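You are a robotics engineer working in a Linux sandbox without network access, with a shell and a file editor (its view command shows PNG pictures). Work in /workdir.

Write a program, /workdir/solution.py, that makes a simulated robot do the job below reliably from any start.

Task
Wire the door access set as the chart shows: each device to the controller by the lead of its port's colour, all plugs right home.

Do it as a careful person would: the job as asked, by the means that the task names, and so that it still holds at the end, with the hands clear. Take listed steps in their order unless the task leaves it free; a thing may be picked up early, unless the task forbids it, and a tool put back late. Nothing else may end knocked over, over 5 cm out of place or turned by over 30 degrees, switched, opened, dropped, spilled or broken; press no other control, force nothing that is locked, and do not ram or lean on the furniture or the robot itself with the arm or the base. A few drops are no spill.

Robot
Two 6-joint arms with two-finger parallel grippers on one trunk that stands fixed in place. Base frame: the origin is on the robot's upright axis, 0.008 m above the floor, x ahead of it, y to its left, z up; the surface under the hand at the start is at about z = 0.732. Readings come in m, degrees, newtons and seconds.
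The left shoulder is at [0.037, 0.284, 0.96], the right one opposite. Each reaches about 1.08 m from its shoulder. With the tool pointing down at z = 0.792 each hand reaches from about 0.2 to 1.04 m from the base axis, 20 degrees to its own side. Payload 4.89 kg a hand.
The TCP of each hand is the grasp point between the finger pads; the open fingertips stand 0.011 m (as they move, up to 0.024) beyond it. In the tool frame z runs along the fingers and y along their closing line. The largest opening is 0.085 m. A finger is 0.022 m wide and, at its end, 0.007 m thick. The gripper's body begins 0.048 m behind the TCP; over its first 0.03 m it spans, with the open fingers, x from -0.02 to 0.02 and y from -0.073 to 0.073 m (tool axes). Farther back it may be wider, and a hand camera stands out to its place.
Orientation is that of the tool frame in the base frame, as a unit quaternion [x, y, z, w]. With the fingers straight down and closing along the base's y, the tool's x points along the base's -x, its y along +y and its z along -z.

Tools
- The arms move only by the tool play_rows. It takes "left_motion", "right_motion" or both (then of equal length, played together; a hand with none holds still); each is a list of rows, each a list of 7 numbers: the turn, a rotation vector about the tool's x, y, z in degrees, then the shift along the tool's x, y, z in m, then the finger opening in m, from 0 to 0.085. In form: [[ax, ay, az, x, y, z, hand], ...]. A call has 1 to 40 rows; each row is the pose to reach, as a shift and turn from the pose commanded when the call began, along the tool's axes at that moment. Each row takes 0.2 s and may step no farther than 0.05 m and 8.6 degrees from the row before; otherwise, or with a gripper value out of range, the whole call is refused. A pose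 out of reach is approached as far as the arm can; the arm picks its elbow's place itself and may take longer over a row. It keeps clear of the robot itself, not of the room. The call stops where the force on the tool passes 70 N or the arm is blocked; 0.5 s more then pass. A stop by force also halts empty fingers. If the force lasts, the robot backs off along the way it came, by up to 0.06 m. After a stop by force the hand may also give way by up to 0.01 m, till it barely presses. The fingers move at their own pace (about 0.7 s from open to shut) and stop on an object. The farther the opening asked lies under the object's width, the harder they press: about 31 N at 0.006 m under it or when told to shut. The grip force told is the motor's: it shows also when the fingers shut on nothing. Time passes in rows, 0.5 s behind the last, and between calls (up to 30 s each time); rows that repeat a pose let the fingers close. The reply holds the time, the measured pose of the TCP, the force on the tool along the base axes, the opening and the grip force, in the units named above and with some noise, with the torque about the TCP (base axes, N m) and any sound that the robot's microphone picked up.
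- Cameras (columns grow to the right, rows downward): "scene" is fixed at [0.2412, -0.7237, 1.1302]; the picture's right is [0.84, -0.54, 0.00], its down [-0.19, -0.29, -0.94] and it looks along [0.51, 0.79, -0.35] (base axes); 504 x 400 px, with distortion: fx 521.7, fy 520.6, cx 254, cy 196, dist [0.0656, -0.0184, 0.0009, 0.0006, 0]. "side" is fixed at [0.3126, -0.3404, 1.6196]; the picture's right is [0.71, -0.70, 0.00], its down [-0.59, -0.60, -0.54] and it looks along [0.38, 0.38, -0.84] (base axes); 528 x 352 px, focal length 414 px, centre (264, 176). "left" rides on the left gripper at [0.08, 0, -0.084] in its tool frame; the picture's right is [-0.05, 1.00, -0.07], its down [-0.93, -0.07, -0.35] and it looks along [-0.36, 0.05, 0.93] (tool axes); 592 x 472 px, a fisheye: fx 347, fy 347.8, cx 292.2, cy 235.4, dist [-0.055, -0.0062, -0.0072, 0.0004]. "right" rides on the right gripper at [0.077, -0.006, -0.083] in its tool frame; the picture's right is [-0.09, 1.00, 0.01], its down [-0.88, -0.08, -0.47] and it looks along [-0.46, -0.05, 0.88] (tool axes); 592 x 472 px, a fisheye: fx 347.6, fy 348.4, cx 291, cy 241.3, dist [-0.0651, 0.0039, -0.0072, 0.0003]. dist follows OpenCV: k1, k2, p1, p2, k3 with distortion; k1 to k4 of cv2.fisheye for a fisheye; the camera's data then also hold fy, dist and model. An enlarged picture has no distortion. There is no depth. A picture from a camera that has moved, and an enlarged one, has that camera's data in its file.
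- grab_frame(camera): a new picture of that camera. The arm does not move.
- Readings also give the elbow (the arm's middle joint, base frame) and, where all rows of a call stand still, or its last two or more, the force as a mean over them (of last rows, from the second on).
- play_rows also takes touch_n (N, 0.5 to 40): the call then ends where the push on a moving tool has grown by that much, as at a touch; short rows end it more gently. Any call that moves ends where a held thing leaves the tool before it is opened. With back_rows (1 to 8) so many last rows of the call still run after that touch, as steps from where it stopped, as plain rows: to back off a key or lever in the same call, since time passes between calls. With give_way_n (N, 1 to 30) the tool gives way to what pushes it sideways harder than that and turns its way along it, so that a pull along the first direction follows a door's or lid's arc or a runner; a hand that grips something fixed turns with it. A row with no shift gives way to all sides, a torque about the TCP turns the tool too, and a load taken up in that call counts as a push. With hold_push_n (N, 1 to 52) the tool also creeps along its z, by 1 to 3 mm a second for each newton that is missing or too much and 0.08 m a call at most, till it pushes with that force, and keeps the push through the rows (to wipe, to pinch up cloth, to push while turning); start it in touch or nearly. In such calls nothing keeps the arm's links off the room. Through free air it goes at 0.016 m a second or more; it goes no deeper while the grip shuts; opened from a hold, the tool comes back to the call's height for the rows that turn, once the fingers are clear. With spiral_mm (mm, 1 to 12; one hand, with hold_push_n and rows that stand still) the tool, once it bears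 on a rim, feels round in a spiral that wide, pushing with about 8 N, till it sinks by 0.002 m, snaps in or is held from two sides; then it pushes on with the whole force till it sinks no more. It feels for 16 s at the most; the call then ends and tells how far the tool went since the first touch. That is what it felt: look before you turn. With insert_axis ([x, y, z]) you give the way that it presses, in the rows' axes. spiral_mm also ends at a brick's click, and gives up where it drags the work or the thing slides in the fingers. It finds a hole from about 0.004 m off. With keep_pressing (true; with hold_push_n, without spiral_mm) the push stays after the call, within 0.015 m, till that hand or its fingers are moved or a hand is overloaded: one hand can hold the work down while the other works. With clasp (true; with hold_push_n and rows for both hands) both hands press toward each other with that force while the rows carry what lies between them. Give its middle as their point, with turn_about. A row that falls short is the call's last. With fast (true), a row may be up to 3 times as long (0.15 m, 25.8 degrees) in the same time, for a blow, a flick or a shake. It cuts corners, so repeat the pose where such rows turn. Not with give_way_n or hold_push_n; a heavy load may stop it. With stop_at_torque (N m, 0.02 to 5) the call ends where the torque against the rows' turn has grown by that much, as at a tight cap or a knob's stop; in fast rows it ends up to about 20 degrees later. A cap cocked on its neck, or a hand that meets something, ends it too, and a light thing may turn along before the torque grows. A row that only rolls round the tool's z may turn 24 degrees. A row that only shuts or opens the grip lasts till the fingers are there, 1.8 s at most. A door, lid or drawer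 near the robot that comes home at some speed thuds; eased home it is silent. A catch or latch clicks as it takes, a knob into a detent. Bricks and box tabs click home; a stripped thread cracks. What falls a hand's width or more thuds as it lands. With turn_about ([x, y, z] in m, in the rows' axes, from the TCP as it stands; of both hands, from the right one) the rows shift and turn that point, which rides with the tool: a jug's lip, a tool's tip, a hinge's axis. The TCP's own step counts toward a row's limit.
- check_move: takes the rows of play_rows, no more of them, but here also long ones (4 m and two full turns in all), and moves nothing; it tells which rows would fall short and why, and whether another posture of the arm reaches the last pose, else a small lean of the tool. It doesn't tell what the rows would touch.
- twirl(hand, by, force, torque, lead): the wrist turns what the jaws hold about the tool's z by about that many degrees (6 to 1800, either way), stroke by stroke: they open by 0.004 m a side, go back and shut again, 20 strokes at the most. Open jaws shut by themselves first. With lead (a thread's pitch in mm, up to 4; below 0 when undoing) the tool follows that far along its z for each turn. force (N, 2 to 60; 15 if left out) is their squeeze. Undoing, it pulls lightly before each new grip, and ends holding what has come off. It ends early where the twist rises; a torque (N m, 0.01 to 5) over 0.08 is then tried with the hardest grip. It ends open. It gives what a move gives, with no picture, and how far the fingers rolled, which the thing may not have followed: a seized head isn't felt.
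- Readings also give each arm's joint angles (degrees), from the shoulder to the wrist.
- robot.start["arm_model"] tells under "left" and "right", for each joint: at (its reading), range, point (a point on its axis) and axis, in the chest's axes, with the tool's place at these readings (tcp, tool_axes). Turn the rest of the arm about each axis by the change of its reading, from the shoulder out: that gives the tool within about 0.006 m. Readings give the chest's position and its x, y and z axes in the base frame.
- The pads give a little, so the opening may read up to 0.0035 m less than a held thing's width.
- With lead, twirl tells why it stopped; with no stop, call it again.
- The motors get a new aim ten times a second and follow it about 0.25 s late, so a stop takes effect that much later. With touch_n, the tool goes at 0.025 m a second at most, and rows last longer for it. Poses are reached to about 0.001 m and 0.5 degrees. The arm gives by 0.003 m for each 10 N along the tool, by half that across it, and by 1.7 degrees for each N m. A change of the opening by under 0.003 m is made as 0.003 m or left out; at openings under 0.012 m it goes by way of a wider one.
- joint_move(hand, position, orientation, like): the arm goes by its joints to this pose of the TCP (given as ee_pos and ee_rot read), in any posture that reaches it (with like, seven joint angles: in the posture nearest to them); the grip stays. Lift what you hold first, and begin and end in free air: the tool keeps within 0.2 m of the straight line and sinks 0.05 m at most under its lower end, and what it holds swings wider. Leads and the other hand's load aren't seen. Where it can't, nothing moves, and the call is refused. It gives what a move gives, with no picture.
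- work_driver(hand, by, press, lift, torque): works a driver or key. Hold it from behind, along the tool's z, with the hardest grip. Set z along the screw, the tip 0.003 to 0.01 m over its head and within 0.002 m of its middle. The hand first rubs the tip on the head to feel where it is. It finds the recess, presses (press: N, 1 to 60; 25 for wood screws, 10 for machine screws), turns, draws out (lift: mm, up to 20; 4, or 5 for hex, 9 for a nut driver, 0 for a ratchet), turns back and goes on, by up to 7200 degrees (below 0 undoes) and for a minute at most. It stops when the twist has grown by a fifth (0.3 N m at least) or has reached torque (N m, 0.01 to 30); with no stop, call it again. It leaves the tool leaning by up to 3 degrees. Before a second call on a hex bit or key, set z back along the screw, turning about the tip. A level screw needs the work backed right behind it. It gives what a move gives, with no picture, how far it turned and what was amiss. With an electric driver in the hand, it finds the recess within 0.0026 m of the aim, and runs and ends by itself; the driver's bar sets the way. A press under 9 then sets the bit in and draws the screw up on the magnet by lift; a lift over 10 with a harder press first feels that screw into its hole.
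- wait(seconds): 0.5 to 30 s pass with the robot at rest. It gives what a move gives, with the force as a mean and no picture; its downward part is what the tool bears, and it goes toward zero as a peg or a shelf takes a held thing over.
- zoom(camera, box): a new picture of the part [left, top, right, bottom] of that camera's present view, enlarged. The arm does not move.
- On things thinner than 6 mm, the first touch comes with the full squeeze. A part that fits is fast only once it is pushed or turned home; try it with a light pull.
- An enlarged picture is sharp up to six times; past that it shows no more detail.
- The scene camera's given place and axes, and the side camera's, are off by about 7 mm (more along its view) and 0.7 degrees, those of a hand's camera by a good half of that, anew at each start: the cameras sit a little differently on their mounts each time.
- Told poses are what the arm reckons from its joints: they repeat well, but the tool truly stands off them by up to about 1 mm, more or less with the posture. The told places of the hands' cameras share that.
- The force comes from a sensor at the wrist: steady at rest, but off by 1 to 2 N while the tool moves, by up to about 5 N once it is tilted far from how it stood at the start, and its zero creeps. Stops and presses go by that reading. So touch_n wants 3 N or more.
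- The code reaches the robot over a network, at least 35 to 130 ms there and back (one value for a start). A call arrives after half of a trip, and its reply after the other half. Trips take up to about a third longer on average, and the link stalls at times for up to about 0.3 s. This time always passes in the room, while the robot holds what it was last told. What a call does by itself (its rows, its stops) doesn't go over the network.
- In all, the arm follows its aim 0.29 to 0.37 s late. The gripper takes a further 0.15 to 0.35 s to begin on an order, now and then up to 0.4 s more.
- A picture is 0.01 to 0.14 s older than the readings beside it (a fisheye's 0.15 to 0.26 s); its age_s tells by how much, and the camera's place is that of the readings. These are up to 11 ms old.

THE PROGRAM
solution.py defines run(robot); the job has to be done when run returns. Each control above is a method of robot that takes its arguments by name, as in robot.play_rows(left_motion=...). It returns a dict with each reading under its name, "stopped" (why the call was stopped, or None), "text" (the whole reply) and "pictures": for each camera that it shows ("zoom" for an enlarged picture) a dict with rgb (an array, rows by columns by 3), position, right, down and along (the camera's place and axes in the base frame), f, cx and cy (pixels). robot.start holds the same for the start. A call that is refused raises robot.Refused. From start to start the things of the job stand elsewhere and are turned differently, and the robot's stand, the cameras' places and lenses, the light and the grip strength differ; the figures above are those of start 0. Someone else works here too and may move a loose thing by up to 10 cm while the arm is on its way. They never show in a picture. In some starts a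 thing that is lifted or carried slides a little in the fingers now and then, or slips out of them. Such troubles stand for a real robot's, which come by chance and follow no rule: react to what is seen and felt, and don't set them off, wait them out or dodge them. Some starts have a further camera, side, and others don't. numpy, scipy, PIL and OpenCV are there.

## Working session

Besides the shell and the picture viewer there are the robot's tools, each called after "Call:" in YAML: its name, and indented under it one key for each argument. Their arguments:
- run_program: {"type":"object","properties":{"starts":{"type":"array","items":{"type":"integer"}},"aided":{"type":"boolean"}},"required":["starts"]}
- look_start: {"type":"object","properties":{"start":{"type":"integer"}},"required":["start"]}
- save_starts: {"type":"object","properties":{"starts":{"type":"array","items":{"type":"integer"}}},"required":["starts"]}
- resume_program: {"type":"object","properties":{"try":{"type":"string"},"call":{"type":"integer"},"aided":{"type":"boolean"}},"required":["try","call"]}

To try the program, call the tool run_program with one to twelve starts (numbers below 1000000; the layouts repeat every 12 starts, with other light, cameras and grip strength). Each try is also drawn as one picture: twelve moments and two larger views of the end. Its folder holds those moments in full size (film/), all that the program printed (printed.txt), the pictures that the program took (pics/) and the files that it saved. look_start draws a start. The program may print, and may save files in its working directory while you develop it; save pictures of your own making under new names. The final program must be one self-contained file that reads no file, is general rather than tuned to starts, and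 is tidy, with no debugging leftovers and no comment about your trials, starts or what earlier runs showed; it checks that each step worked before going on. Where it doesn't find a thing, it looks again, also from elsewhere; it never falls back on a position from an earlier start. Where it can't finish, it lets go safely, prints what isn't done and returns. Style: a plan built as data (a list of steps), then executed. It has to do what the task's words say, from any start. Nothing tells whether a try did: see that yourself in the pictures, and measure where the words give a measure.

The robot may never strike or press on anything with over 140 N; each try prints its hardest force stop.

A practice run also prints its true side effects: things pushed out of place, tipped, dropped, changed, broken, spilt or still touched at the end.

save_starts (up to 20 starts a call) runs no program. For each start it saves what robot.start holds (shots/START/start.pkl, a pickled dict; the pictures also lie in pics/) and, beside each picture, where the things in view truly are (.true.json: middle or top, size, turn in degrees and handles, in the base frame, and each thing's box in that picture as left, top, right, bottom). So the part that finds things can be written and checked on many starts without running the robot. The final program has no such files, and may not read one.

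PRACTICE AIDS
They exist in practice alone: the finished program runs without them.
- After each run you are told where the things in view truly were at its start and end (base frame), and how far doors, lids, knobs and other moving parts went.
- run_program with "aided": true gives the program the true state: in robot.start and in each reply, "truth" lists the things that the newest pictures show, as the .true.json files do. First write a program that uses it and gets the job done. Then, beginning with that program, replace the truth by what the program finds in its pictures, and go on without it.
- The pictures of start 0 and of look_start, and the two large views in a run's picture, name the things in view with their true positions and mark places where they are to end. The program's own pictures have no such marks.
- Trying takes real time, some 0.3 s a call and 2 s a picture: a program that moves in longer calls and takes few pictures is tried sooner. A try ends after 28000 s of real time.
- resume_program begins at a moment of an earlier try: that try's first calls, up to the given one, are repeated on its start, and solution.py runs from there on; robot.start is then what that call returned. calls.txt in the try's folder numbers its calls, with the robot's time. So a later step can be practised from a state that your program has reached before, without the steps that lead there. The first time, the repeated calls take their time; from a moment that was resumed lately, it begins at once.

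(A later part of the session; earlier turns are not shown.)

```bash
cd /workdir && cat src/c_plugs.py src/d_arm.py
```

```text
# ---------------------------------------------------------------- finding the plugs

BODY_HALF = np.array([0.015, 0.008, 0.007])     # a plug's body; its x points to the tip
BODY_ROUNDING = 0.0021
BOOT_LENGTH = 0.012
BOOT_RADIUS = 0.0046
TIP_LENGTH = {"red": 0.0095, "orange": 0.0095, "yellow": 0.013, "green": 0.014, "blue": 0.013}
FLAT_TIPS = ("yellow", "blue")
SATURATIONS = {"red": 0.67, "orange": 0.74, "yellow": 0.75, "green": 0.5, "blue": 0.6}
BOX = np.array(list(itertools.product((-1.0, 1.0), repeat=3)))


class Palette:
    """The leads' colours as one camera shows them."""

    def __init__(self):
        self.hues, self.saturations = dict(HUES), dict(SATURATIONS)

    def masks(self, rgb):
        hue, saturation, value = np.moveaxis(cv2.cvtColor(np.float32(rgb), cv2.COLOR_RGB2HSV), -1, 0)
        off = np.array([abs(wrap(hue - own, 360)) for own in self.hues.values()])
        nearest, vivid = off.argmin(0), saturation * value > 10
        return {colour: (nearest == k) & vivid & (off[k] < (30 if colour in ("green", "blue") else 16))
                & (saturation > self.saturations[colour] - 0.2) for k, colour in enumerate(self.hues)}

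    def learn(self, rgb):
        """Adapts to pixels that show nothing but leads and table."""
        hsv = cv2.cvtColor(np.float32(rgb), cv2.COLOR_RGB2HSV)
        for _ in range(3):
            for colour, mask in self.masks(rgb).items():
                mask = ndimage.binary_erosion(mask)
                if mask.sum() > 200:
                    self.hues[colour] = HUES[colour] + np.median(wrap(hsv[mask][:, 0] - HUES[colour], 360))
                    self.saturations[colour] = np.median(hsv[mask][:, 1])


@dataclass(eq=False)
class Plug:
    colour: str
    pose: Pose
    quality: float = 0.0


def disc(radius):
    return cv2.getStructuringElement(cv2.MORPH_ELLIPSE, (2 * round(radius) + 1,) * 2)


def plug_template(yaw, slant, step, size):
    """Weights that answer to a lying plug's outline in a picture laid on the table."""
    def shadow(points):
        points = points @ heading(yaw).T
        flat = (points[:, :2] - points[:, 2:] * slant) / step + size // 2
        canvas = np.zeros((size, size), np.uint8)
        return cv2.fillConvexPoly(canvas, cv2.convexHull(np.int32(np.rint(flat[:, ::-1] * 8))), 1, shift=3)

    def grown(mask, by):
        return cv2.dilate(mask, disc(by / step)) > 0

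    body = shadow(BOX * (BODY_HALF - 0.0012))
    boot = shadow(BOX * [0.007, 0.0015, 0.001] - [BODY_HALF[0] + 0.007, 0, 0])
    border = grown(body, 0.005) & ~grown(body, 0.002) & ~grown(boot, 0.003)
    boot = (boot > 0) & (body == 0)
    return np.float32(0.75 * body / body.sum() + 0.25 * boot / max(boot.sum(), 1) - 0.9 * border / border.sum())


def spot_plugs(mask, grid, eye, colour):
    """Rough poses of the plugs in one colour's mask, which lies on a level grid seen from eye."""
    step = float(np.linalg.norm(grid[1, 0] - grid[0, 0]))
    axes = heading(yaw_of(grid[1, 0] - grid[0, 0]))
    thick = cv2.distanceTransform(cv2.morphologyEx(np.uint8(mask), cv2.MORPH_CLOSE, disc(0.003 / step)), cv2.DIST_L2, 5)
    blobs = ndimage.label(ndimage.binary_dilation(thick > 0.0042 / step, iterations=round(0.008 / step)))[0]
    size = round(0.07 / step) | 1
    yaws = np.radians(np.arange(-180, 180, 6))
    found = []
    for part in ndimage.find_objects(blobs):
        part = tuple(slice(max(0, s.start - size // 2), s.stop + size // 2) for s in part)
        ray = (grid[part].mean((0, 1)) - eye) @ axes
        patch = np.float32(mask[part])
        scores = np.array([cv2.filter2D(patch, -1, plug_template(yaw, ray[:2] / ray[2], step, size),
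                                        borderType=cv2.BORDER_CONSTANT) for yaw in yaws])
        best = scores.max(0)
        for row, column in np.argwhere((best == ndimage.maximum_filter(best, round(0.012 / step))) & (best > 0.45)):
            pose = Pose(grid[part][row, column], axes @ heading(yaws[scores[:, row, column].argmax()]))
            found.append(Plug(colour, pose, float(best[row, column])))
    return distinct(found)


def distinct(plugs):
    """The best plugs first, without those that would overlap a better one."""
    kept = []
    for plug in sorted(plugs, key=lambda plug: -plug.quality):
        if not any((abs(other.pose.into(plug.pose.at)[:2]) < (0.024, 0.013)).all() for other in kept):
            kept.append(plug)
    return kept


def outline(view, pose, scale):
    """A plug's outline in a view, but for the part at its boot.

    Gives points on the body's core, which the rounding surrounds, and the outline's directions there,
    both in the plug's frame.
    """
    eye, spacing = pose.into(view.pose.at), 0.0005
    corners = BOX * (BODY_HALF - BODY_ROUNDING) * scale
    ring = corners[ConvexHull(view.pixels(pose.out(corners))).vertices]
    points, directions = [], []
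    for a, b, c in zip(ring, np.roll(ring, -1, axis=0), np.roll(ring, -2, axis=0)):
        sight = unit(b - eye)
        coming, going = (edge - sight * (edge @ sight) for edge in (b - a, c - b))
        shares = np.linspace(0, 1, int(np.linalg.norm(coming) / spacing))[:, None]
        bend = np.arccos(np.clip(unit(coming) @ unit(going), -1, 1))
        turns = np.linspace(0, 1, int(bend * BODY_ROUNDING / spacing) + 2)[1:-1, None]
        points += [a + shares * (b - a), b + 0 * turns]
        directions += [unit(b - a) + 0 * shares, unit(unit(coming) * (1 - turns) + unit(going) * turns)]
    points, directions = np.vstack(points), np.vstack(directions)
    places, normals = outward(view, pose, points, directions)
    boot = pose.out(np.outer(-BODY_HALF[0] - np.linspace(0.0, 0.02, 9), [1.0, 0, 0])) - view.pose.at
    rays = unit(places + normals * BODY_ROUNDING - view.pose.at)
    free = np.linalg.norm(np.cross(rays[:, None], boot), axis=2).min(1) > BOOT_RADIUS
    return points[free], directions[free]


def outward(view, pose, points, directions):
    places = pose.out(points)
    normals = unit(np.cross(directions @ pose.axes.T, places - view.pose.at))
    return places, normals * np.sign(np.sum(normals * (places - pose.at), axis=1, keepdims=True))


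def outline_rays(view, mask, pose, scale, reach, usable):
    """Rays to the borders of the mask that lie within reach of the usable part of the expected outline."""
    points, directions = outline(view, pose, scale)
    places, normals = outward(view, pose, points, directions)
    wanted = usable(places, normals) if usable else np.ones(len(points), bool)
    step, pad = 0.00008, 10
    offsets = np.arange(-round(reach / step) - pad, round(reach / step) + pad + 1) * step
    lines = places[:, None] + normals[:, None] * (offsets + BODY_ROUNDING * scale)[None, :, None]
    inside, seen = view.sample(lines, mask)
    inside = ndimage.uniform_filter1d(inside, 5, axis=1) > 0.5
    border = (inside[:, :-1] & ~inside[:, 1:] & seen[:, 1:])[:, pad:-pad]
    nearest = np.where(border, abs(offsets[pad:-pad - 1]), 1.0).argmin(1) + pad
    slope = np.linalg.norm(ndimage.gaussian_filter1d(np.float32(view.sample(lines)[0]), 1.2, axis=1, order=1), axis=2)
    near = nearest[:, None] + np.arange(-8, 6)
    weights = np.take_along_axis(slope, near, axis=1)
    weights = np.clip(weights - weights.max(1, keepdims=True) * 0.6, 0, None) + 1e-9
    edges = places + normals * ((weights * offsets[near]).sum(1) / weights.sum(1) + BODY_ROUNDING * scale)[:, None]
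    keep = border.any(1) & wanted
    return points[keep], directions[keep], unit(edges - view.pose.at)[keep], wanted.sum()


def fit_plug(shots, guess, spread, scale, reaches=(0.003, 0.002, 0.001, 0.0007), usable=None):
    """Fits a plug's body to its outline in the shots (view, mask); spread tells how far the guess may be off.

    The last shot is taken as exact, the others may have been taken from a little beside their told places.
    """
    spread = np.r_[spread, np.full(3 * len(shots) - 3, 0.0004)]
    change, share = np.zeros(len(spread)), 0.0

    def poses(scaled):
        values = scaled * spread
        pose = guess.pose.nudged(values[:6])
        return [pose.shifted(shift) for shift in values[6:].reshape(-1, 3)] + [pose]

    def misfits(scaled, edges):
        result = []
        for (view, _), pose, (points, directions, rays, _) in zip(shots, poses(scaled), edges):
            places, normals = outward(view, pose, points, directions)
            depths = np.linalg.norm(places - view.pose.at, axis=1)
            sharpness = np.minimum(1.0, 0.00015 * view.focal[0] / depths)
            result.append((np.sum(normals * rays, axis=1) * depths - BODY_ROUNDING * scale) * sharpness)
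        return np.concatenate(result)

    def residuals(scaled, edges, reach):
        misfit = misfits(scaled, edges)
        return np.r_[misfit / np.sqrt(1 + (misfit / (0.4 * reach)) ** 2) / max(0.0004, 0.4 * reach), scaled]

    for reach in reaches:
        found = [outline_rays(view, mask, pose, scale, reach, usable) for (view, mask), pose in zip(shots, poses(change))]
        change = least_squares(residuals, change, args=(found, reach), method="lm", max_nfev=12 * len(spread)).x
        share = np.sum(abs(misfits(change, found)) < 0.00025) / max(1, sum(edge[-1] for edge in found))
    return Plug(guess.colour, poses(change)[-1], float(share))


def overlap(shots, pose, scale):
    """How well a pose's outline has the masks just inside it and not just outside it."""
    offsets = np.array([-0.003, -0.0018, -0.0006, 0.0006, 0.0018, 0.003])
    scores = []
    for view, mask in shots:
        places, normals = outward(view, pose, *outline(view, pose, scale))
        lines = places[:, None] + normals[:, None] * (BODY_ROUNDING + offsets[:, None])
        scores.append(np.mean(view.sample(lines, mask)[0] * -np.sign(offsets)))
    return 2 * np.mean(scores)


def fit_loose_plug(shots, guess, scale):
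    """Fits a plug that may also be propped up, tilted or rolled, on the first view's line of sight to the guess."""
    spread = [0.003, 0.003, 0.003, 0.2, 0.15, 0.1]
    best = fit_plug(shots, guess, spread, scale)
    if best.quality < 0.8:
        sight, level = unit(shots[0][0].pose.at - guess.pose.at), heading(guess.pose.yaw)
        poses = [Pose(guess.pose.at + sight * rise, level @ turn([0, pitch, 0]) @ turn([roll, 0, 0]))
                 for rise in np.arange(0.0, 0.045, 0.003) for pitch in (-0.4, -0.2, 0.0, 0.2, 0.4)
                 for roll in (0.0, -0.5, 0.5, np.pi / 2) if rise > 0.012 * abs(pitch) - 0.001]
        for pose in sorted(poses, key=lambda pose: -overlap(shots, pose, scale))[:3]:
            fit = fit_plug(shots, Plug(guess.colour, pose), spread, scale)
            best = fit if fit.quality > best.quality + 0.05 else best
    return best


def level_grid(low, high, z, step):
    x, y = np.meshgrid(np.arange(low[0], high[0], step), np.arange(low[1], high[1], step), indexing="ij")
    return np.stack([x, y, np.full_like(x, z)], -1)


# ---------------------------------------------------------------- the arms

OPEN = 0.085
MOST_ROWS = 40


def row_count(start, end, step):
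    return max(1, int(np.ceil(max(np.linalg.norm(end.at - start.at) / step, start.angle_to(end) / 0.14))))


def between(start, end, count):
    swing = Rotation.from_matrix(start.axes.T @ end.axes).as_rotvec()
    return [Pose(start.at + (end.at - start.at) * share, start.axes @ turn(swing * share))
            for share in np.arange(1, count + 1) / count]


def together(targets, rest=3):
    """Moves open, empty hands at once, each in a straight line; targets maps the arms to their poses."""
    count = max(row_count(arm.aim, target, 0.045) for arm, target in targets.items())
    paths = {arm: between(arm.aim, target, count) + [target] * rest for arm, target in targets.items()}
    for first in range(0, count + rest, MOST_ROWS):
        rows = {}
        for arm, path in paths.items():
            arm.asked_width = OPEN
            rows.update(arm.rows(path[first:first + MOST_ROWS]))
        reply = arm.robot.play_rows(**rows)
        for arm, path in paths.items():
            arm.arrive(reply, path[:first + MOST_ROWS][-1])
        if reply["stopped"]:
            return reply["stopped"]
    return None


class Arm:
    """One arm with its gripper and its camera."""

    def __init__(self, robot, hand):
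        self.robot, self.hand = robot, hand
        self.fix = np.zeros(6)
        self.asked_width = min(OPEN, robot.start[f"{hand}_width"])
        self.read(robot.start)
        self.aim = self.pose
        self.wide = View(robot.start["pictures"][hand], hand)
        self.mounts = [self.pose.inverse() * self.wide.told]
        model = robot.start["arm_model"][hand]
        points, axes = np.array(model["point"]), np.array(model["axis"])
        self.shoulder = np.array(robot.start["chest position"]) + points[0] @ np.array(robot.start["chest axes"])
        self.length = sum(np.linalg.norm(np.cross(points[b] - points[a], axes[1])) for a, b in ((1, 3), (3, 4)))
        self.offsets = ((points[5] - points[0]) @ axes[1], abs((points[6] - points[5]) @ axes[5]),
                        abs((np.array(model["tcp"]) - points[5]) @ axes[6]))

    def read(self, reply):
        self.reply = reply
        self.pose = Pose(np.array(reply[f"{self.hand}_ee_pos"], float),
                         Rotation.from_quat(reply[f"{self.hand}_ee_rot"]).as_matrix())
        self.force = np.array(reply[f"{self.hand}_contact_force"], float)
        self.width = float(reply[f"{self.hand}_width"])

    @property
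    def mount(self):
        """The camera's told pose in the tool frame."""
        return Pose(np.median([m.at for m in self.mounts], axis=0),
                    Rotation.from_matrix([m.axes for m in self.mounts]).mean().as_matrix())

    def spare_reach(self, pose):
        """How much farther the arm could stretch at this pose of the tool."""
        sideways, wrist, tool = self.offsets
        knuckle = pose.at - tool * pose.axes[:, 2] - self.shoulder
        normal = heading(yaw_of(knuckle) - np.arcsin(np.clip(sideways / np.hypot(*knuckle[:2]), -1, 1)))[:, 1]
        end = knuckle - sideways * normal - wrist * unit(np.cross(pose.axes[:, 2], normal))
        return self.length - np.linalg.norm(end)

    def rows(self, poses):
        changes = [self.aim.inverse() * pose for pose in poses]
        return {f"{self.hand}_motion": [[*Rotation.from_matrix(change.axes).as_rotvec(degrees=True).tolist(),
                                         *change.at.tolist(), float(self.asked_width)] for change in changes]}

    def arrive(self, reply, target):
        """Takes in the reply to a move; tells why it stopped early, or None."""
        self.read(reply)
        astray = np.linalg.norm(self.pose.at - target.at) > 0.003 + 0.0003 * np.linalg.norm(self.force)
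        self.aim = self.pose if reply["stopped"] or astray or self.pose.angle_to(target) > 0.05 else target
        return reply["stopped"]

    def play(self, poses, **options):
        return self.arrive(self.robot.play_rows(**self.rows(poses), **options), poses[-1])

    def go(self, *targets, width=None, step=0.04, rest=0, **options):
        """Moves in straight lines through the targets, at most step metres a row."""
        if width is not None:
            self.asked_width = width
        poses = [pose for start, end in zip((self.aim, *targets), targets)
                 for pose in between(start, end, row_count(start, end, step))] + [targets[-1]] * rest
        for first in range(0, len(poses), MOST_ROWS):
            stopped = self.play(poses[first:first + MOST_ROWS], **options)
            if stopped:
                return stopped
        return None

    def settle(self, target, within=0.0004):
        """Takes out what is left between the reading and a target close by."""
        for _ in range(2):
            if np.linalg.norm(self.pose.at - target.at) > within:
                self.aim = self.pose
                self.go(target, step=0.004)
        self.aim = self.pose

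    def heard(self, sound):
        return any(line.startswith("heard") and sound in line for line in self.reply["text"].splitlines())

    def _view(self, reply):
        view = View(next(iter(reply["pictures"].values())), self.hand, self.fix)
        if len(self.mounts) < 12:
            self.mounts.append(self.pose.inverse() * view.told)
        return view

    def look(self):
        return self._view(self.robot.grab_frame(camera=self.hand))

    def look_at(self, point, radius):
        """An enlarged picture of a ball round the point."""
        local = (self.pose * self.mount).nudged(self.fix).into(point)
        rows, columns = self.wide.rgb.shape[:2]
        half = np.clip(self.wide.focal[0] * np.arctan(radius / np.linalg.norm(local)), 50, rows / 2 - 1)
        u, v = np.clip(self.wide.pixels_of_local(local), half, [columns - half, rows - half])
        box = [int(u - half), int(v - half), int(u + half), int(v + half)]
        return self._view(self.robot.zoom(camera=self.hand, box=box))

    def viewpoint(self, point, yaw, lean, distance, ahead=0.3, roll=0.0):
        """Tool pose from which the camera sees the point that far off, that many radians ahead of the fingers' line."""
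        axes = turn(heading(yaw)[:, 0] * roll) @ tool_axes(yaw, lean)
        seen_at = self.mount.at + distance * np.array([-np.sin(ahead), 0.0, np.cos(ahead)])
        return Pose(np.asarray(point) - axes @ seen_at, axes)
```

```bash
cd /workdir && cat src/e_site.py
```

```text
# ---------------------------------------------------------------- the work place

PORT_HEIGHT = 0.034         # of the ports over the board's underside, at full scale
DEVICE_TOP = 0.032          # over the ports


class Board:
    """The devices on their board, as measured."""

    def __init__(self, ports, scale):
        self.ports, self.scale = ports, scale
        self.half = BODY_HALF * scale
        self.pose = Pose((ports[0].pose.at + ports[-1].pose.at) / 2, ports[0].pose.axes)
        self.half_length = np.linalg.norm(ports[0].pose.at - self.pose.at) + 0.06
        self.table_heights = [self.pose.at[2] - PORT_HEIGHT * scale] * 3

    @property
    def table(self):
        """Height of the table top, from the ports and from the plugs seen lying on it."""
        return float(np.median(self.table_heights))

    def distance(self, points):
        """How far points lie before the devices' faces."""
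        return -self.pose.into(points)[..., 0]

    def covers(self, points, margin):
        """Which points lie over the board or within a margin of it."""
        local = self.pose.into(points)
        return (local[..., 0] > -margin) & (abs(local[..., 1]) < self.half_length + margin)

    def is_hit_by(self, points):
        """Whether any of the points lies in a device or in a plug that sticks in its port."""
        hit = self.covers(points, 0.004) & (points[:, 2] < self.pose.at[2] + DEVICE_TOP)
        for port in self.ports:
            if port.filled:
                local = abs(port.pose.into(points))
                hit |= (local < (0.033, 0.01, 0.009)).all(1) | (local < (0.044, 0.006, 0.006)).all(1)
        return bool(hit.any())

    def seat(self, port):
        """Pose of a plug that is right home in the port."""
        return Pose(port.pose.out([-self.half[0], 0.0, 0.0]), port.pose.axes)

    def empty_ports(self, colour):
        return [port for port in self.ports if port.colour == colour and not port.filled]

    def burial(self, port, points, with_cable=True):
        """How badly a plug in this port and its half of the lead's loop would cover plugs lying at these points."""
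        x, y, _ = np.moveaxis(port.pose.into(points), -1, 0)
        cost = 5.0 * np.exp(-(np.minimum(x + 0.05, 0.0) ** 2 + y ** 2) / 0.033 ** 2)
        if with_cable:
            span = max((port.pose.into(other.pose.at)[1] for other in self.ports if other.colour == port.colour), key=abs)
            angles = np.linspace(0.0, np.pi / 2, 25)
            loop = np.hypot(x[..., None] + 0.04 + (0.17 - 0.25 * abs(span)) * np.sin(angles),
                            y[..., None] - span / 2 * (1 - np.cos(angles)))
            cost = cost + 3.0 * np.exp(-(loop.min(-1) / 0.022) ** 2)
        return cost


class Map:
    """The leads in one picture, laid on a level grid."""

    def __init__(self, view, palette, board, grid):
        self.view, self.grid, self.board = view, grid, board
        self.step = float(np.linalg.norm(grid[1, 0] - grid[0, 0]))
        self.origin = Pose(grid[0, 0], heading(yaw_of(grid[1, 0] - grid[0, 0])))
        self.rgb, self.seen = view.sample(grid, cv2.GaussianBlur(view.rgb, (0, 0), 0.7))
        bare = self.seen & ~board.covers(grid, 0.005)
        self.masks = {colour: mask & bare for colour, mask in palette.masks(self.rgb).items()}

    def cells(self, points):
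        """Rows and columns of points in the room."""
        return self.origin.into(points)[..., :2] / self.step

    def flattened(self, points):
        """Where points in the room appear on the grid's level."""
        eye = self.view.pose.at
        return eye + (points - eye) * (self.origin.at[2] - eye[2]) / (points[..., 2:] - eye[2])

    def values(self, image, points):
        return ndimage.map_coordinates(np.float32(image), np.moveaxis(self.cells(points), -1, 0), order=1)

    def covered(self, points):
        """Mask of the cells that the hull of these points hides."""
        hull = cv2.convexHull(np.int32(np.rint(self.cells(self.flattened(points))[:, ::-1] * 8)))
        return cv2.fillConvexPoly(np.zeros(self.seen.shape, np.uint8), hull, 1, shift=3) > 0

    def loose_plugs(self, colour):
        mask = self.masks[colour]
        for port in self.board.ports:
            if port.filled:
                mask = mask & ~self.covered(port.pose.out(BOX * [0.018, 0.008, 0.007] - [0.018, 0, 0]))
        return spot_plugs(mask, self.grid, self.view.pose.at, colour)

    def crossings(self, colour):
        """In how many places each other lead lies across this one."""
        labels, _ = ndimage.label(self.masks[colour], np.ones((3, 3)))
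        pieces = np.flatnonzero(np.bincount(labels.ravel()) * self.step ** 2 > 3e-5)[1:]
        gaps = sum(cv2.dilate(np.uint8(labels == piece), disc(0.008 / self.step)) for piece in pieces) > 1
        return Counter({name: ndimage.label(ndimage.binary_dilation(gaps & mask, iterations=3))[1]
                        for name, mask in self.masks.items() if name != colour})

    def cable(self, plug, length=0.11, stride=0.004):
        """Level poses along the cable behind a plug, from its boot on; their x points to the plug."""
        ridge = cv2.GaussianBlur(np.float32(self.masks[plug.colour]), (0, 0), 0.002 / self.step)
        at, yaw = self.flattened(plug.pose.out([-self.board.half[0] - BOOT_LENGTH / 2, 0, 0])), plug.pose.yaw
        bends, ahead = np.linspace(-0.4, 0.4, 17), np.array([1.0, 2.0, 3.0, 5.0])[:, None, None] * stride
        poses, hidden = [], 0
        for _ in range(int(length / stride)):
            ways = -np.c_[np.cos(yaw + bends), np.sin(yaw + bends), 0 * bends]
            best = np.argmax([0.4, 0.3, 0.2, 0.1] @ self.values(ridge, at + ways * ahead) - 0.3 * bends ** 2)
            at, yaw = at + ways[best] * stride, yaw + bends[best]
            hidden = hidden + 1 if self.values(ridge, at[None])[0] < 0.3 else 0
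            if hidden > 7:
                break
            if not hidden:
                poses.append(Pose(at, heading(yaw)))
        return poses

    def obstacles(self, plug, others):
        """Masks of the cables and of the solid things round a plug."""
        half = self.board.half
        own = np.uint8(self.covered(plug.pose.out(BOX * (half + 0.0008 + self.step)))
                       | self.covered(plug.pose.out(BOX * [0.008, 0.0062, 0.004] - [half[0] + 0.008, 0, 0])))
        cable = [pose.at for pose in self.cable(plug)]
        if cable:
            cv2.polylines(own, [np.int32(np.rint(self.cells(cable)[:, ::-1]))], False, 1, round(0.009 / self.step))
        rest = [np.uint8(mask & ((own == 0) | (colour != plug.colour))) for colour, mask in self.masks.items()]
        cables = cv2.morphologyEx(np.max(rest, axis=0), cv2.MORPH_OPEN, disc(0.001 / self.step)) > 0
        solids = np.any([cv2.morphologyEx(mask, cv2.MORPH_OPEN, disc(0.0055 / self.step)) for mask in rest], axis=0)
        for other in others:
            tip = TIP_LENGTH[other.colour] / 2
            solids |= self.covered(other.pose.out(BOX * (half - 0.001)))
            solids |= self.covered(other.pose.out(BOX * [tip, 0.006 if other.colour in FLAT_TIPS else 0.002, 0.002]
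                                                  + [half[0] + tip, 0, 0]))
        return cables, solids


# ---------------------------------------------------------------- ways to grip a plug

def backed(pose, distance):
    """A tool pose, drawn back along the fingers."""
    return pose.shifted(-distance * pose.axes[:, 2])


def tips_at(point, yaw, lean):
    """Tool pose that has the fingertips' lowest edge on the level of a point and their middle over it."""
    return backed(Pose(point + FINGER_HALF * abs(np.sin(lean)) * UP, tool_axes(yaw, lean)), FINGER_TIP)


def gripper_points(opening):
    """Points that fill the fingers and their links, in the tool frame."""
    x, y, height = (part.ravel() for part in np.meshgrid((-1, 0, 1), np.linspace(-1, 1, 9), np.arange(0, 0.08, 0.005)))
    wide = opening / 2 + np.interp(height, (0.0, 0.006, 0.02, 0.05, 0.094), (FINGER_THICKNESS, 0.012, 0.016, 0.034, 0.056))
    deep = np.where(height < 0.037, FINGER_HALF, np.where(abs(y) > 0.8, 0.0135, 0.02))
    return np.c_[x * deep, y * wide, FINGER_TIP - height]


@dataclass
class Grip:
    """A way to take hold of a plug."""
    kind: str                # "body"; "sweep": the body, after pushing a cable off it; "cable": behind its boot
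    place: Pose              # level pose between the fingertips
    opening: float
    cost: float
    entry: tuple = (0.0, 0.0, 0.0)      # where the shut fingers come down for a sweep, from the place
    lean: float = 0.0

    @property
    def tool(self):
        return tips_at(self.place.at, self.place.yaw, self.lean)

    @property
    def sweep(self):
        """Tool poses with the fingertips just higher than the plug: at the entry and over the place."""
        over = backed(self.tool, 2 * BODY_HALF[2] + 0.0007)
        return over.shifted(self.place.axes @ self.entry), over

    def fits(self, board):
        if self.kind == "sweep" and board.is_hit_by(self.sweep[0].out(gripper_points(0.0))):
            return False
        return not board.is_hit_by(self.tool.out(gripper_points(self.opening)))


def grips_of(plug, ground):
    board = ground.board
    floor = max(board.table, plug.pose.at[2] - board.half[2]) + 0.0008
    level = Pose(np.r_[plug.pose.at[:2], floor], heading(plug.pose.yaw))
    width = 2 * abs(level.axes[:, 1] @ plug.pose.axes) @ BODY_HALF
    gaps = (0.0018, 0.003, 0.005)
    grips = [Grip("body", level.nudged([-back, (left - right) / 2, 0, 0, 0, 0]), width + left + right,
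                  150 * abs(back - 0.002) + 0.001 / left + 0.001 / right)
             for back in (0.0, 0.002, 0.005, 0.008, 0.011) for left in gaps for right in gaps]
    grips += [Grip("sweep", level.nudged([-back, 0, 0, 0, 0, 0]), width + 0.006,
                   3.0 + 100 * back + 40 * radius + 0.5 * np.cos(angle), (radius * np.cos(angle), radius * np.sin(angle), 0.0))
              for back in (0.002, 0.008) for radius in (0.014, 0.022, 0.032) for angle in np.radians(range(0, 360, 30))]
    for pose in ground.cable(plug)[1:-2]:
        place = Pose(np.r_[pose.at[:2], board.table + 0.0005], pose.axes)
        cost = 3.5 + 20 * np.linalg.norm(pose.at - plug.pose.at) + 100 * max(0.0, board.distance(pose.at) - 0.23)
        grips += [Grip("cable", place, opening, cost + 0.012 / opening) for opening in (0.013, 0.018)]
    return grips


def rated_grips(plug, ground, obstacles):
    """The grips of a plug, each with the cost of what the fingers would land on or shut in."""
    cables, solids = np.float32(obstacles)
    images = cables, solids, cv2.GaussianBlur(cables + 2 * solids, (0, 0), 0.002 / ground.step) + ~ground.seen

    def footprint(place, opening):
        x, y = np.meshgrid(np.linspace(-1, 1, 23) * FINGER_HALF, np.linspace(-1, 1, 41) * (opening / 2 + FINGER_THICKNESS))
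        points = ground.flattened(place.out(np.stack([x, y, 0 * x + BODY_HALF[2]], -1)))
        return *(ground.values(image, points) for image in images), abs(y) < opening / 2 - 0.001

    def cost(grip):
        cable, solid, doubt, inside = footprint(grip.place, grip.opening)
        if grip.kind == "sweep":
            return 0.8 * solid.sum() + 0.04 * footprint(grip.place.nudged([*grip.entry, 0, 0, 0]), 0.0)[2].sum()
        return 0.8 * solid.sum() + 0.12 * cable[inside].sum() + min(2.5, 0.03 * cable[~inside].sum() + 0.02 * doubt.sum())

    return [replace(grip, cost=grip.cost + cost(grip)) for grip in grips_of(plug, ground)]
```

```bash
cd /workdir && sed -n 1,420p src/f_job.py
```

```text
# ---------------------------------------------------------------- the job

LEANS = (0.2, 0.28, 0.36, 0.44, 0.52)
BACKWARD_LEANS = (0.0, -0.2, -0.4)
SPARE_REACH = 0.015
WORST_GRIP = 12.0
STAND_OFF = 0.021
ARM_GIVE = 0.00015
MOST_MOVES = 22
LIFT = 0.055
HOVER = 0.045
MOST_PUSH = 55.0
SWEEPS = (((0.28, 0.04, 0.74, 0.9), (0.16, 0.16, 0.74, 0.93), (0.04, 0.28, 0.74, 0.9)),      # left y, right y, x, z
          ((0.1, 0.38, 0.76, 0.9), (0.22, 0.22, 0.76, 0.88), (0.38, 0.1, 0.76, 0.9)),
          ((0.33, 0.0, 0.7, 0.92), (0.19, 0.19, 0.7, 0.9), (0.0, 0.33, 0.7, 0.92)))
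PORT_VIEWS = ((0.5, 6, 0.0, 0.45, 0.2, 0.0), (0, 4, 0.0, 0.45, 0.2, 0.0),                    # ports for the left and
              (0.5, 8.5, 0.5, 0.6, 0.2, 0.0), (1.5, 7.5, 0.0, 0.5, 0.22, 0.4),               # right hand, yaw, lean,
              (1, 8, 0.0, 0.2, 0.24, 0.0), (1.5, 7.5, 0.0, 0.5, 0.22, -0.4),                 # distance, roll
              (1, 8, -0.5, 0.6, 0.22, 0.0), (1.5, 7.5, 0.0, 0.8, 0.27, 0.0),
              (5, 9, 0.0, 0.45, 0.2, 0.0), (3, 8.5, 0.0, 0.45, 0.2, 0.0))
LOOKOUTS = ((0.17, 0.19, 0.19, 0.33), (0.27, 0.3, 0.05, 0.3), (0.27, 0.05, 0.3, 0.3),        # before the board,
            (0.2, 0.42, 0.42, 0.36), (0.1, 0.16, 0.16, 0.28))                                # left y, right y, height


class Trouble(Exception):
    """A step did not work."""


class Snag(Trouble):
    """A lead holds the hand back."""


@dataclass
class Move:
    """One plug's way to its port, or to a better place on the table."""
    plug: Plug
    port: Port
    to_port: bool = True
    arm: Arm = None
    grip: Grip = None
    tip_covered: bool = False
    held: Pose = None        # the plug's pose in the tool frame
    on_edge: bool = False    # it is held by its broad faces
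    shots: list = field(default_factory=list)


def best_order(before, first, leads):
    """The first of some moves in their cheapest order.

    before[i, j] is the cost of making move i before move j, first[i] that of making it now;
    every step at which a lead is only half plugged in costs too.
    """
    @functools.lru_cache(maxsize=None)
    def cheapest(left):
        half_done = sum(sum(leads[i] == lead for i in left) == 1 for lead in set(leads))
        return half_done + min((starting_with(i, left) for i in left), default=0.0)

    def starting_with(i, left):
        return sum(before[i, j] for j in left) + cheapest(left - {i})

    every = frozenset(range(len(first)))
    return min(every, key=lambda i: first[i] + starting_with(i, every))


class Job:
    def __init__(self, robot):
        self.robot = robot
        self.arms = [Arm(robot, hand) for hand in HANDS]
        self.palettes = {}
        self.ports, self.board = [], None
        self.maps, self.loose = [], []
        self.failures, self.cleared, self.moves_left = Counter(), set(), MOST_MOVES

    # ------------------------------------------------------------ looking

    @staticmethod
    def parking(arm):
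        return Pose(np.array([0.6, 0.45 * SIDE[arm.hand], 1.0]), tool_axes(0.0, 0.1))

    def bring(self, arm, pose):
        """Takes one hand to a pose in free air and the other one out of its way."""
        if together({other: pose if other is arm else self.parking(other) for other in self.arms}):
            arm.go(pose, rest=1)
        if np.linalg.norm(arm.pose.at - pose.at) > 0.03:
            raise Trouble(f"the {arm.hand} hand did not get there")

    def view_from_above(self, arm, pose, slant, radius, behind=0.0):
        choices = [arm.viewpoint(pose.at, yaw, lean, 0.2, max(slant, lean - 0.05) - lean)
                   for yaw in (np.clip(pose.yaw, -1.4, 1.4), 0.0) for lean in (0.0, 0.1, 0.2, 0.3, 0.4)]
        self.bring(arm, max(choices, key=lambda choice: min(arm.spare_reach(choice), SPARE_REACH)))
        return arm.look_at(pose.out([-behind, 0, 0]), radius)

    def shot(self, view, colour):
        return view, np.float32(self.palettes[view.hand].masks(cv2.GaussianBlur(view.rgb, (0, 0), 1.0))[colour])

    def find_ports(self):
        sightings = []
        for sweep in SWEEPS:
            for *sideways, x, z in sweep[::-1]:
                together({arm: Pose(np.array([x, y * SIDE[arm.hand], z]), tool_axes(0.0, 0.6))
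                          for arm, y in zip(self.arms, sideways)})
                for arm in self.arms:
                    middle = np.array([x + 0.14, arm.pose.at[1], 0.775])
                    sightings += spot_frames(arm.look_at(middle, 0.17), Pose(middle, np.eye(3)))
            self.ports = ports_from(sightings) or []
            if self.ports:
                return
        raise Trouble("the ten ports were not found")

    def measure_ports(self):
        """Measures the ports' frames from many sides, which also shows how the cameras sit on the hands."""
        measures = []

        def measure(arm, middle):
            view = arm.look_at(middle, 0.085)
            for index, port in enumerate(self.ports):
                corners = frame_corners(view, port.pose, 0.014) if view.inside(view.pixels(port.pose.at), 20) else None
                if corners is not None:
                    measures.append((view, index, corners))

        facing = self.ports[0].pose.yaw
        for *indices, yaw, lean, distance, roll in PORT_VIEWS:
            middles = {arm: (self.ports[int(index)].pose.at + self.ports[int(index + 0.5)].pose.at) / 2
                       for arm, index in zip(self.arms, indices)}
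            together({arm: arm.viewpoint(middle, facing + yaw, lean, distance, 0.35, roll)
                      for arm, middle in middles.items()})
            for arm, middle in middles.items():
                measure(arm, middle)
        for index, port in enumerate(self.ports):
            arm = self.arms[int(port.pose.at[1] < 0)]
            for yaw in (0.3, -0.3, 0.0):
                if sum(seen == index for _, seen, _ in measures) < 2:
                    self.bring(arm, arm.viewpoint(port.pose.at, facing + yaw, 0.6, 0.2, 0.35))
                    measure(arm, port.pose.at)
            if not any(seen == index for _, seen, _ in measures):
                raise Trouble(f"the {port.name} could not be measured")
        self.ports, fixes, scale, misfit = adjust(self.ports, measures)
        if misfit > 0.0005:
            raise Trouble("the views of the ports do not agree")
        for arm in self.arms:
            arm.fix = fixes[arm.hand]
        self.board = Board(self.ports, scale)
        note("ports", f"n {len(measures)} scale {scale:.3f} mis {misfit * 1e3:.3f}", ports=[(p.colour, p.on_controller, p.pose.at, p.pose.axes) for p in self.ports], fixes=fixes, scale=scale)  # DEV

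    def look_over(self, lookout):
        """Adds the maps that both hands' cameras give from one pair of places."""
        before, *sideways, height = lookout
        board, targets = self.board, {}
        for arm, y in zip(self.arms, sideways):
            spot = np.array([board.pose.at[0], y * SIDE[arm.hand], board.table])
            targets[arm] = arm.viewpoint(spot + [board.distance(spot) - before, 0, 0], 0.0, -0.1, height, 0.1)
        together(targets)
        seam = np.mean([arm.pose.at[1] for arm in self.arms])
        note("survey", filled=[p.filled for p in self.ports], table=self.board.table)  # DEV
        for arm, (low, high) in zip(self.arms, ((seam - 0.08, 0.66), (-0.66, seam + 0.08))):
            view = arm.look()
            grid = level_grid((board.pose.at[0] - 0.36, low), (board.pose.at[0] + 0.1, high),
                              board.table + board.half[2], 0.001)
            if arm.hand not in self.palettes:
                self.palettes[arm.hand] = Palette()
                rgb, seen = view.sample(grid)
                self.palettes[arm.hand].learn(rgb * (seen & (board.distance(grid) > 0.02))[..., None])
            self.maps.append(Map(view, self.palettes[arm.hand], board, grid))

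    def survey(self):
        """Finds the loose plugs, from more places as long as some are not clearly seen."""
        self.maps, found = [], {colour: [] for colour in HUES if self.board.empty_ports(colour)}
        for index, lookout in enumerate(LOOKOUTS):
            self.look_over(lookout)
            self.loose = []
            for colour, plugs in found.items():
                plugs += [plug for ground in self.maps[-2:] for plug in ground.loose_plugs(colour)]
                self.loose += distinct(plugs)[:len(self.board.empty_ports(colour))]
            note("loose", " ".join(f"{p.colour[0]}{p.quality:.2f}" for p in self.loose) + (" MISSING" if len(self.loose) < sum(not p.filled for p in self.ports) else ""), plugs=[(p.colour, p.pose.at, p.pose.yaw) for p in self.loose])  # DEV
            clear = sum(plug.quality > 0.7 for plug in self.loose)
            if clear == sum(not port.filled for port in self.ports) or (clear and index >= 2):
                return

    def inspect(self, port):
        """Looks whether a plug sticks in the port and is right home; gives it as seen."""
        seat = self.board.seat(port)
        shots = [self.shot(self.view_from_above(self.arms[int(port.pose.at[1] < 0)], seat, 0.15, 0.035), port.colour)]
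        fits = [fit_plug(shots, Plug(port.colour, seat.nudged([-gap, 0, 0, 0, 0, 0])),
                         [0.003, 0.001, 0.0004, 0.05, 0.02, 0.04], self.board.scale,
                         usable=lambda places, normals: normals @ seat.axes[:, 0] < 0.2) for gap in (0.0, 0.004, 0.008)]
        seen = max(fits, key=lambda fit: fit.quality)
        port.filled = seen.quality > 0.4 or (port.filled and overlap(shots, seat, self.board.scale) > 0.2)
        if seen.quality > 0.6 or not port.filled:
            port.seated = port.filled and seat.into(seen.pose.at)[0] > (-0.002 if port.seated else -0.0007)
        note("inspect", f"{port.name} seated {port.seated} q {seen.quality:.2f} {mm(seat.into(seen.pose.at))}", index=self.ports.index(port))  # DEV
        return seen

    # ------------------------------------------------------------ choosing

    def map_at(self, point):
        return min(self.maps, key=lambda ground: np.linalg.norm((ground.view.pose.at - point)[:2])
                   - ground.values(ground.seen, point[None])[0])

    def others(self, plug):
        return [other for other in self.loose if np.linalg.norm((other.pose.at - plug.pose.at)[:2]) > 0.012]

    @staticmethod
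    def strain(arm, lean, poses):
        """By how much holding a plug at these poses is beyond the arm's easy reach."""
        spare = min(arm.spare_reach(tips_at(pose.at + height * UP, pose.yaw, lean))
                    for pose in poses for height in (-0.007, LIFT))
        return max(0.0, SPARE_REACH - spare, max(-pose.at[1] * SIDE[arm.hand] for pose in poses) - 0.24)

    def arm_for(self, plug, port):
        """The arm that reaches both the plug and the port, or else the plug."""
        poses = [plug.pose, self.board.seat(port)]
        return min(self.arms, key=lambda arm: (min(self.strain(arm, lean, poses[:1]) for lean in LEANS + BACKWARD_LEANS),
                                               min(self.strain(arm, lean, poses) for lean in LEANS) > 0,
                                               max(-pose.at[1] * SIDE[arm.hand] for pose in poses)))

    def moves_of(self, colour):
        """The loose plugs of a lead with their ports, so that its two ends do not cross."""
        ports = self.board.empty_ports(colour)
        plugs = sorted((plug for plug in self.loose if plug.colour == colour),
                       key=lambda plug: -plug.pose.out([-0.04, 0, 0])[1])
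        if len(plugs) == 1:
            ports.sort(key=lambda port: np.linalg.norm(port.pose.at - plugs[0].pose.at))
        return [Move(plug, port) for plug, port in zip(plugs, ports)]

    def choose(self):
        """The next move, in an order that takes upper leads first and covers no loose plug."""
        moves = [move for colour in HUES for move in self.moves_of(colour)]
        if not moves:
            raise Trouble("no loose plug is in sight")
        leads = [move.port.colour for move in moves]
        over = {lead: self.maps[0].crossings(lead) | self.maps[1].crossings(lead) for lead in set(leads)}
        burial, tangle = np.zeros((2, len(moves), len(moves)))
        for (i, move), (j, other) in itertools.permutations(enumerate(moves), 2):
            burial[i, j] = self.board.burial(move.port, other.plug.pose.at, leads[i] != leads[j])
            tangle[i, j] = 0.5 * over[leads[i]][leads[j]]
            if leads[i] == leads[j]:
                outwards = np.sign(move.port.pose.at[1] - other.port.pose.at[1])
                spread = outwards * (move.port.pose.at[1] - other.plug.pose.at[1])
                tangle[i, j] = np.interp(spread, (-0.02, 0.06, 0.2), (6.0, 1.0, 0.0))
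        first = []
        for move in moves:
            ground = self.map_at(move.plug.pose.at)
            grips = rated_grips(move.plug, ground, ground.obstacles(move.plug, self.others(move.plug)))
            unpaired = leads.count(move.port.colour) < len(self.board.empty_ports(move.port.colour))
            first.append(0.6 * min(8.0, *(grip.cost for grip in grips)) + 2.0 * self.failures[move.port]
                         + 8.0 * unpaired + 20.0 * max(0.0, 0.75 - move.plug.quality))
        index = best_order(burial + tangle, first, leads)
        move, in_the_way = moves[index], moves[burial[index].argmax()]
        if burial[index].max() > 2.5 and (move.port, in_the_way.port) not in self.cleared:
            self.cleared.add((move.port, in_the_way.port))
            move = replace(in_the_way, to_port=False)
        move.arm = self.arm_for(move.plug, move.port)
        note("choose", f"{move.port.name} {move.arm.hand} to_port {move.to_port} at {np.round(move.plug.pose.at[:2], 3)} yaw {np.degrees(move.plug.pose.yaw):.0f} bury {burial[index].max():.1f} tangle {tangle[index].sum():.1f} first {first[index]:.1f}")  # DEV
        return move

    # ------------------------------------------------------------ picking up

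    def view_from_side(self, move):
        arm, plug = move.arm, move.plug

        def drawback(pose):
            eye = (pose * arm.mount).at
            return (max(0.0, SPARE_REACH - arm.spare_reach(pose)) + max(0.0, -self.board.distance(pose.at) - 0.02)
                    + 0.02 * self.board.is_hit_by(plug.pose.at + np.linspace(0.05, 0.35, 15)[:, None] * (eye - plug.pose.at))
                    - 0.01 * pose.at[1] * SIDE[arm.hand])

        arm.go(min((arm.aim.shifted(side * 0.12 * heading(plug.pose.yaw)[:, 1]) for side in (1, -1)), key=drawback), rest=3)
        return arm.look_at(plug.pose.at + 0.006 * UP, 0.042)

    def examine(self, move):
        """Measures the plug from above and from one side, and settles how to grip it."""
        rough, board, others = move.plug, self.board, self.others(move.plug)
        view = self.view_from_above(move.arm, rough.pose, 0.2, 0.1, behind=0.02)
        grid = Pose(rough.pose.at, heading(rough.pose.yaw)).out(level_grid((-0.13, -0.09), (0.07, 0.09), 0.0, 0.0007))
        ground = Map(view, self.palettes[view.hand], board, grid)
        near = [seen for seen in ground.loose_plugs(rough.colour) if np.linalg.norm(seen.pose.at - rough.pose.at) < 0.035]
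        plug = max(near + [replace(rough, quality=rough.quality * 0.7)],
                   key=lambda seen: seen.quality - 8 * np.linalg.norm(seen.pose.at - rough.pose.at))
        move.shots = [self.shot(view, plug.colour)]
        move.plug = fit_plug(move.shots, plug, [0.003, 0.003, 0.0003, 0.01, 0.01, 0.1], board.scale)
        move.shots.append(self.shot(self.view_from_side(move), plug.colour))
        move.plug = plug = fit_loose_plug(move.shots, move.plug, board.scale)
        note("examine", f"q {plug.quality:.2f} z {mm(plug.pose.at[2] - board.half[2] - board.table)} ypr {eul(plug.pose.axes)}")  # DEV
        if plug.quality < 0.3:
            raise Trouble("the plug is not where it was seen")
        obstacles = ground.obstacles(plug, others)
        nose = ground.covered(plug.pose.out(BOX * [0.014, 0.009, 0.004] + [0.018, 0, 0]))
        move.tip_covered = (obstacles[0] & nose).sum() * ground.step ** 2 > 1e-5
        self.settle_grip(move, rated_grips(plug, ground, obstacles))

    def settle_grip(self, move, grips):
        """Takes the cheapest grip that the arm reaches and for which the gripper has room."""
        whole_way = [lean for lean in LEANS
                     if not self.strain(move.arm, lean, [move.plug.pose, self.board.seat(move.port)])]
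        extras = {lean: 1.5 * abs(lean - LEANS[0]) + 2.0 * (move.to_port and lean not in whole_way)
                  for lean in LEANS + BACKWARD_LEANS}
        choices = sorted(itertools.product(grips, extras), key=lambda choice: choice[0].cost + extras[choice[1]]
                         + 2.5 * self.failures[move.port, choice[0].kind])
        for grip in (replace(grip, lean=lean) for grip, lean in choices if grip.cost < WORST_GRIP):
            if grip.fits(self.board) and self.strain(move.arm, grip.lean, [grip.place]) < 0.01:
                move.grip = grip
                move.to_port = move.to_port and grip.kind != "cable" and grip.lean in whole_way
                note("grip", f"{grip.kind} cost {grip.cost:.1f} at {mm(move.plug.pose.into(grip.place.at))} open {mm(grip.opening)} lean {grip.lean} entry {mm(grip.entry)} tip {move.tip_covered} to_port {move.to_port}")  # DEV
                return
        raise Trouble("there is no room to grip the plug")

    def approach(self, move):
        """Hovers over the plug and measures it once more, from close by."""
        arm, grip, board = move.arm, move.grip, self.board
        hover = backed(grip.tool, HOVER / np.cos(grip.lean))
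        if arm.go(backed(hover, 0.04), hover, width=max(grip.opening, 0.024), step=0.025, rest=3):
            raise Trouble("the way to the plug is blocked")
        if grip.kind == "cable":
            return
        move.shots.append(self.shot(arm.look_at(move.plug.pose.at, 0.032), move.plug.colour))
        plug = fit_plug(move.shots, move.plug, [0.002, 0.002, 0.002, 0.1, 0.1, 0.1], board.scale)
        note("approach", f"q {plug.quality:.2f} moved {mm(move.plug.pose.into(plug.pose.at))} z {mm(plug.pose.at[2] - board.half[2] - board.table)} ypr {eul(plug.pose.axes)}")  # DEV
        if overlap(move.shots[-1:], plug.pose, board.scale) < 0.3:
            raise Trouble("the plug does not lie as it did")
        bottom = plug.pose.at[2] - board.half[2]
        if abs(bottom - board.table) < 0.0015 and abs(plug.pose.axes[2, :2]).max() < 0.035:
            board.table_heights.append(bottom)
            flat = Pose(np.r_[plug.pose.at[:2], board.table + board.half[2]], heading(plug.pose.yaw))
            plug = fit_plug(move.shots, Plug(plug.colour, flat), [0.002, 0.002, 1e-5, 1e-4, 1e-4, 0.05], board.scale,
                            (0.0015, 0.0007))
        was, now = (Pose(seen.pose.at, heading(seen.pose.yaw)) for seen in (move.plug, plug))
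        grip.place = now * was.inverse() * grip.place
        grip.place.at[2] = max(board.table, plug.pose.at[2] - board.half[2]) + 0.0008
        move.plug = plug

    def pick(self, move):
        arm, grip = move.arm, move.grip
        arm.aim = arm.pose
        if grip.kind == "sweep":
            arm.go(backed(grip.sweep[0], HOVER - 0.012), width=0.0, step=0.015, rest=3)
            if arm.go(*grip.sweep, step=0.004, touch_n=6):
                raise Trouble("the cable over the plug does not give way")
            arm.go(arm.aim, width=grip.opening, rest=1)
        arm.go(grip.tool, width=grip.opening, step=0.004, touch_n=5)
        note("down", f"off {mm(arm.pose.at - grip.tool.at)} F {arm.force} w {mm(arm.width)}")  # DEV
        if arm.pose.at[2] - grip.tool.at[2] > 0.0075:
            raise Trouble("the fingers met something beside the plug")
        arm.go(arm.aim, width=0.0, rest=1)
        held = arm.pose.inverse() * move.plug.pose
        note("shut", f"w {mm(arm.width)} F {arm.force} held {mm(held.at)} grip {arm.reply[arm.hand + '_grasp_force']}")  # DEV
        if grip.kind == "cable":
            if not 0.001 < arm.width < 2 * BOOT_RADIUS + 0.001:
                raise Trouble("the cable is not between the fingers")
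            move.held = held
            return
        if not 2 * self.board.half[2] - 0.002 < arm.width < 2 * self.board.half[1] + 0.0015:
            raise Trouble("the plug is not square between the fingers")
        ahead = unit(held.axes[:, 0] * [1, 0, 1])
        move.held = Pose(held.at * [1, 0, 1], np.column_stack([ahead, [0, 1, 0], np.cross(ahead, [0, 1, 0])]))
        move.on_edge = arm.width < self.board.half[1] + self.board.half[2] - 0.0003
        move.to_port = move.to_port and self.can_insert(move)

    def take_along(self, move, *tool_poses):
        """Carries what is held through these poses, feeling for a snagged lead."""
        arm, width = move.arm, move.arm.width
        stopped = arm.go(*tool_poses, step=0.02, touch_n=10)
        note("carry", f"w {mm(arm.width)} F {arm.force} {(stopped or '')[:60]}")  # DEV
        if arm.width < 0.7 * width - 0.001:
            move.held = None
            raise Trouble("the plug slipped out of the fingers")
        if stopped:
            raise Snag("the lead is caught")

    def lift(self, move):
        """Lifts the plug over the plugs that stick in their ports, first drawing its tip from under a cable."""
        arm = move.arm
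        drawn = arm.aim.shifted(0.003 * UP - 0.025 * move.tip_covered * move.grip.place.axes[:, 0])
        rise = max(0.015, self.board.table + self.board.half[2] + LIFT - (drawn * move.held).at[2])
        lifted = backed(drawn, rise / np.cos(move.grip.lean))
        back = max(0.0, 0.055 - self.board.distance((lifted * move.held).at))
        self.take_along(move, drawn, lifted, lifted.shifted(-back * self.board.pose.axes[:, 0]))

    # ------------------------------------------------------------ laying a plug down

    def free_place(self, move, near, yaw):
        """The pose close to a point at which the plug lies clear of the leads, also of those still to be plugged in."""
        ground, board = self.map_at(near), self.board
        cables, solids = ground.obstacles(move.plug, self.others(move.plug))
        room = cv2.distanceTransform(np.uint8(ground.seen & ~cables & ~solids), cv2.DIST_L2, 5) * ground.step
        places, ahead = ground.grid[::4, ::4].reshape(-1, 3), heading(yaw)[:, 0]
        clear = np.min([ground.values(room, places + ahead * along) + spare
                        for along, spare in ((-0.01, 0.0), (0.006, 0.0), (0.026, 0.016))], axis=0)
        cost = (np.linalg.norm((places - near)[:, :2], axis=1) + 6 * np.clip(0.025 - clear, 0, None)
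                + 5 * np.clip(abs(board.distance(places) - 0.14) - 0.065, 0, None)
                + 0.03 * sum(board.burial(port, places) for port in self.ports if not port.filled and port is not move.port))
        return Pose(places[cost.argmin()], heading(yaw))

    def set_down(self, move, place, height):
        above = place.shifted(height * UP) * move.held.inverse()
        self.take_along(move, above)
        move.arm.go(above.shifted(-height * UP), step=0.005, touch_n=5)

    def draw_out(self, move):
        """Pulls the plug by its cable to where it lies free."""
        now, away = move.arm.pose * move.held, -move.grip.place.axes[:, 0]
        place = self.free_place(move, now.at + 0.05 * away, now.yaw)
        note("drawout", f"by {mm(place.at - now.at)}")  # DEV
        self.take_along(move, move.arm.aim.shifted(0.004 * UP + 0.03 * away))
        self.set_down(move, Pose(np.r_[place.at[:2], now.at[2]], now.axes), 0.01)

    def lay_out(self, move):
        """Lays the lifted plug where it is free and points at the board, and tips it over if it lay on its edge."""
        now = move.arm.pose * move.held
        near = (now.at + move.port.pose.out([-0.12, 0, 0])) / 2
        place = self.free_place(move, near, np.clip(now.yaw, -0.3, 0.3))
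        note("layout", f"by {mm(place.at - now.at)}")  # DEV
        if move.on_edge and move.plug.colour in FLAT_TIPS:
            place = place.nudged([0, 0, 0.014, 0.95 * (-1) ** self.failures[move.port], 0, 0])
        self.set_down(move, place, self.board.table + self.board.half[2] + LIFT - place.at[2])

    def put_away(self, move, snagged):
        """Gets a plug that is still held back onto the table: to a free place, or else to where it came from."""
        arm = move.arm
```

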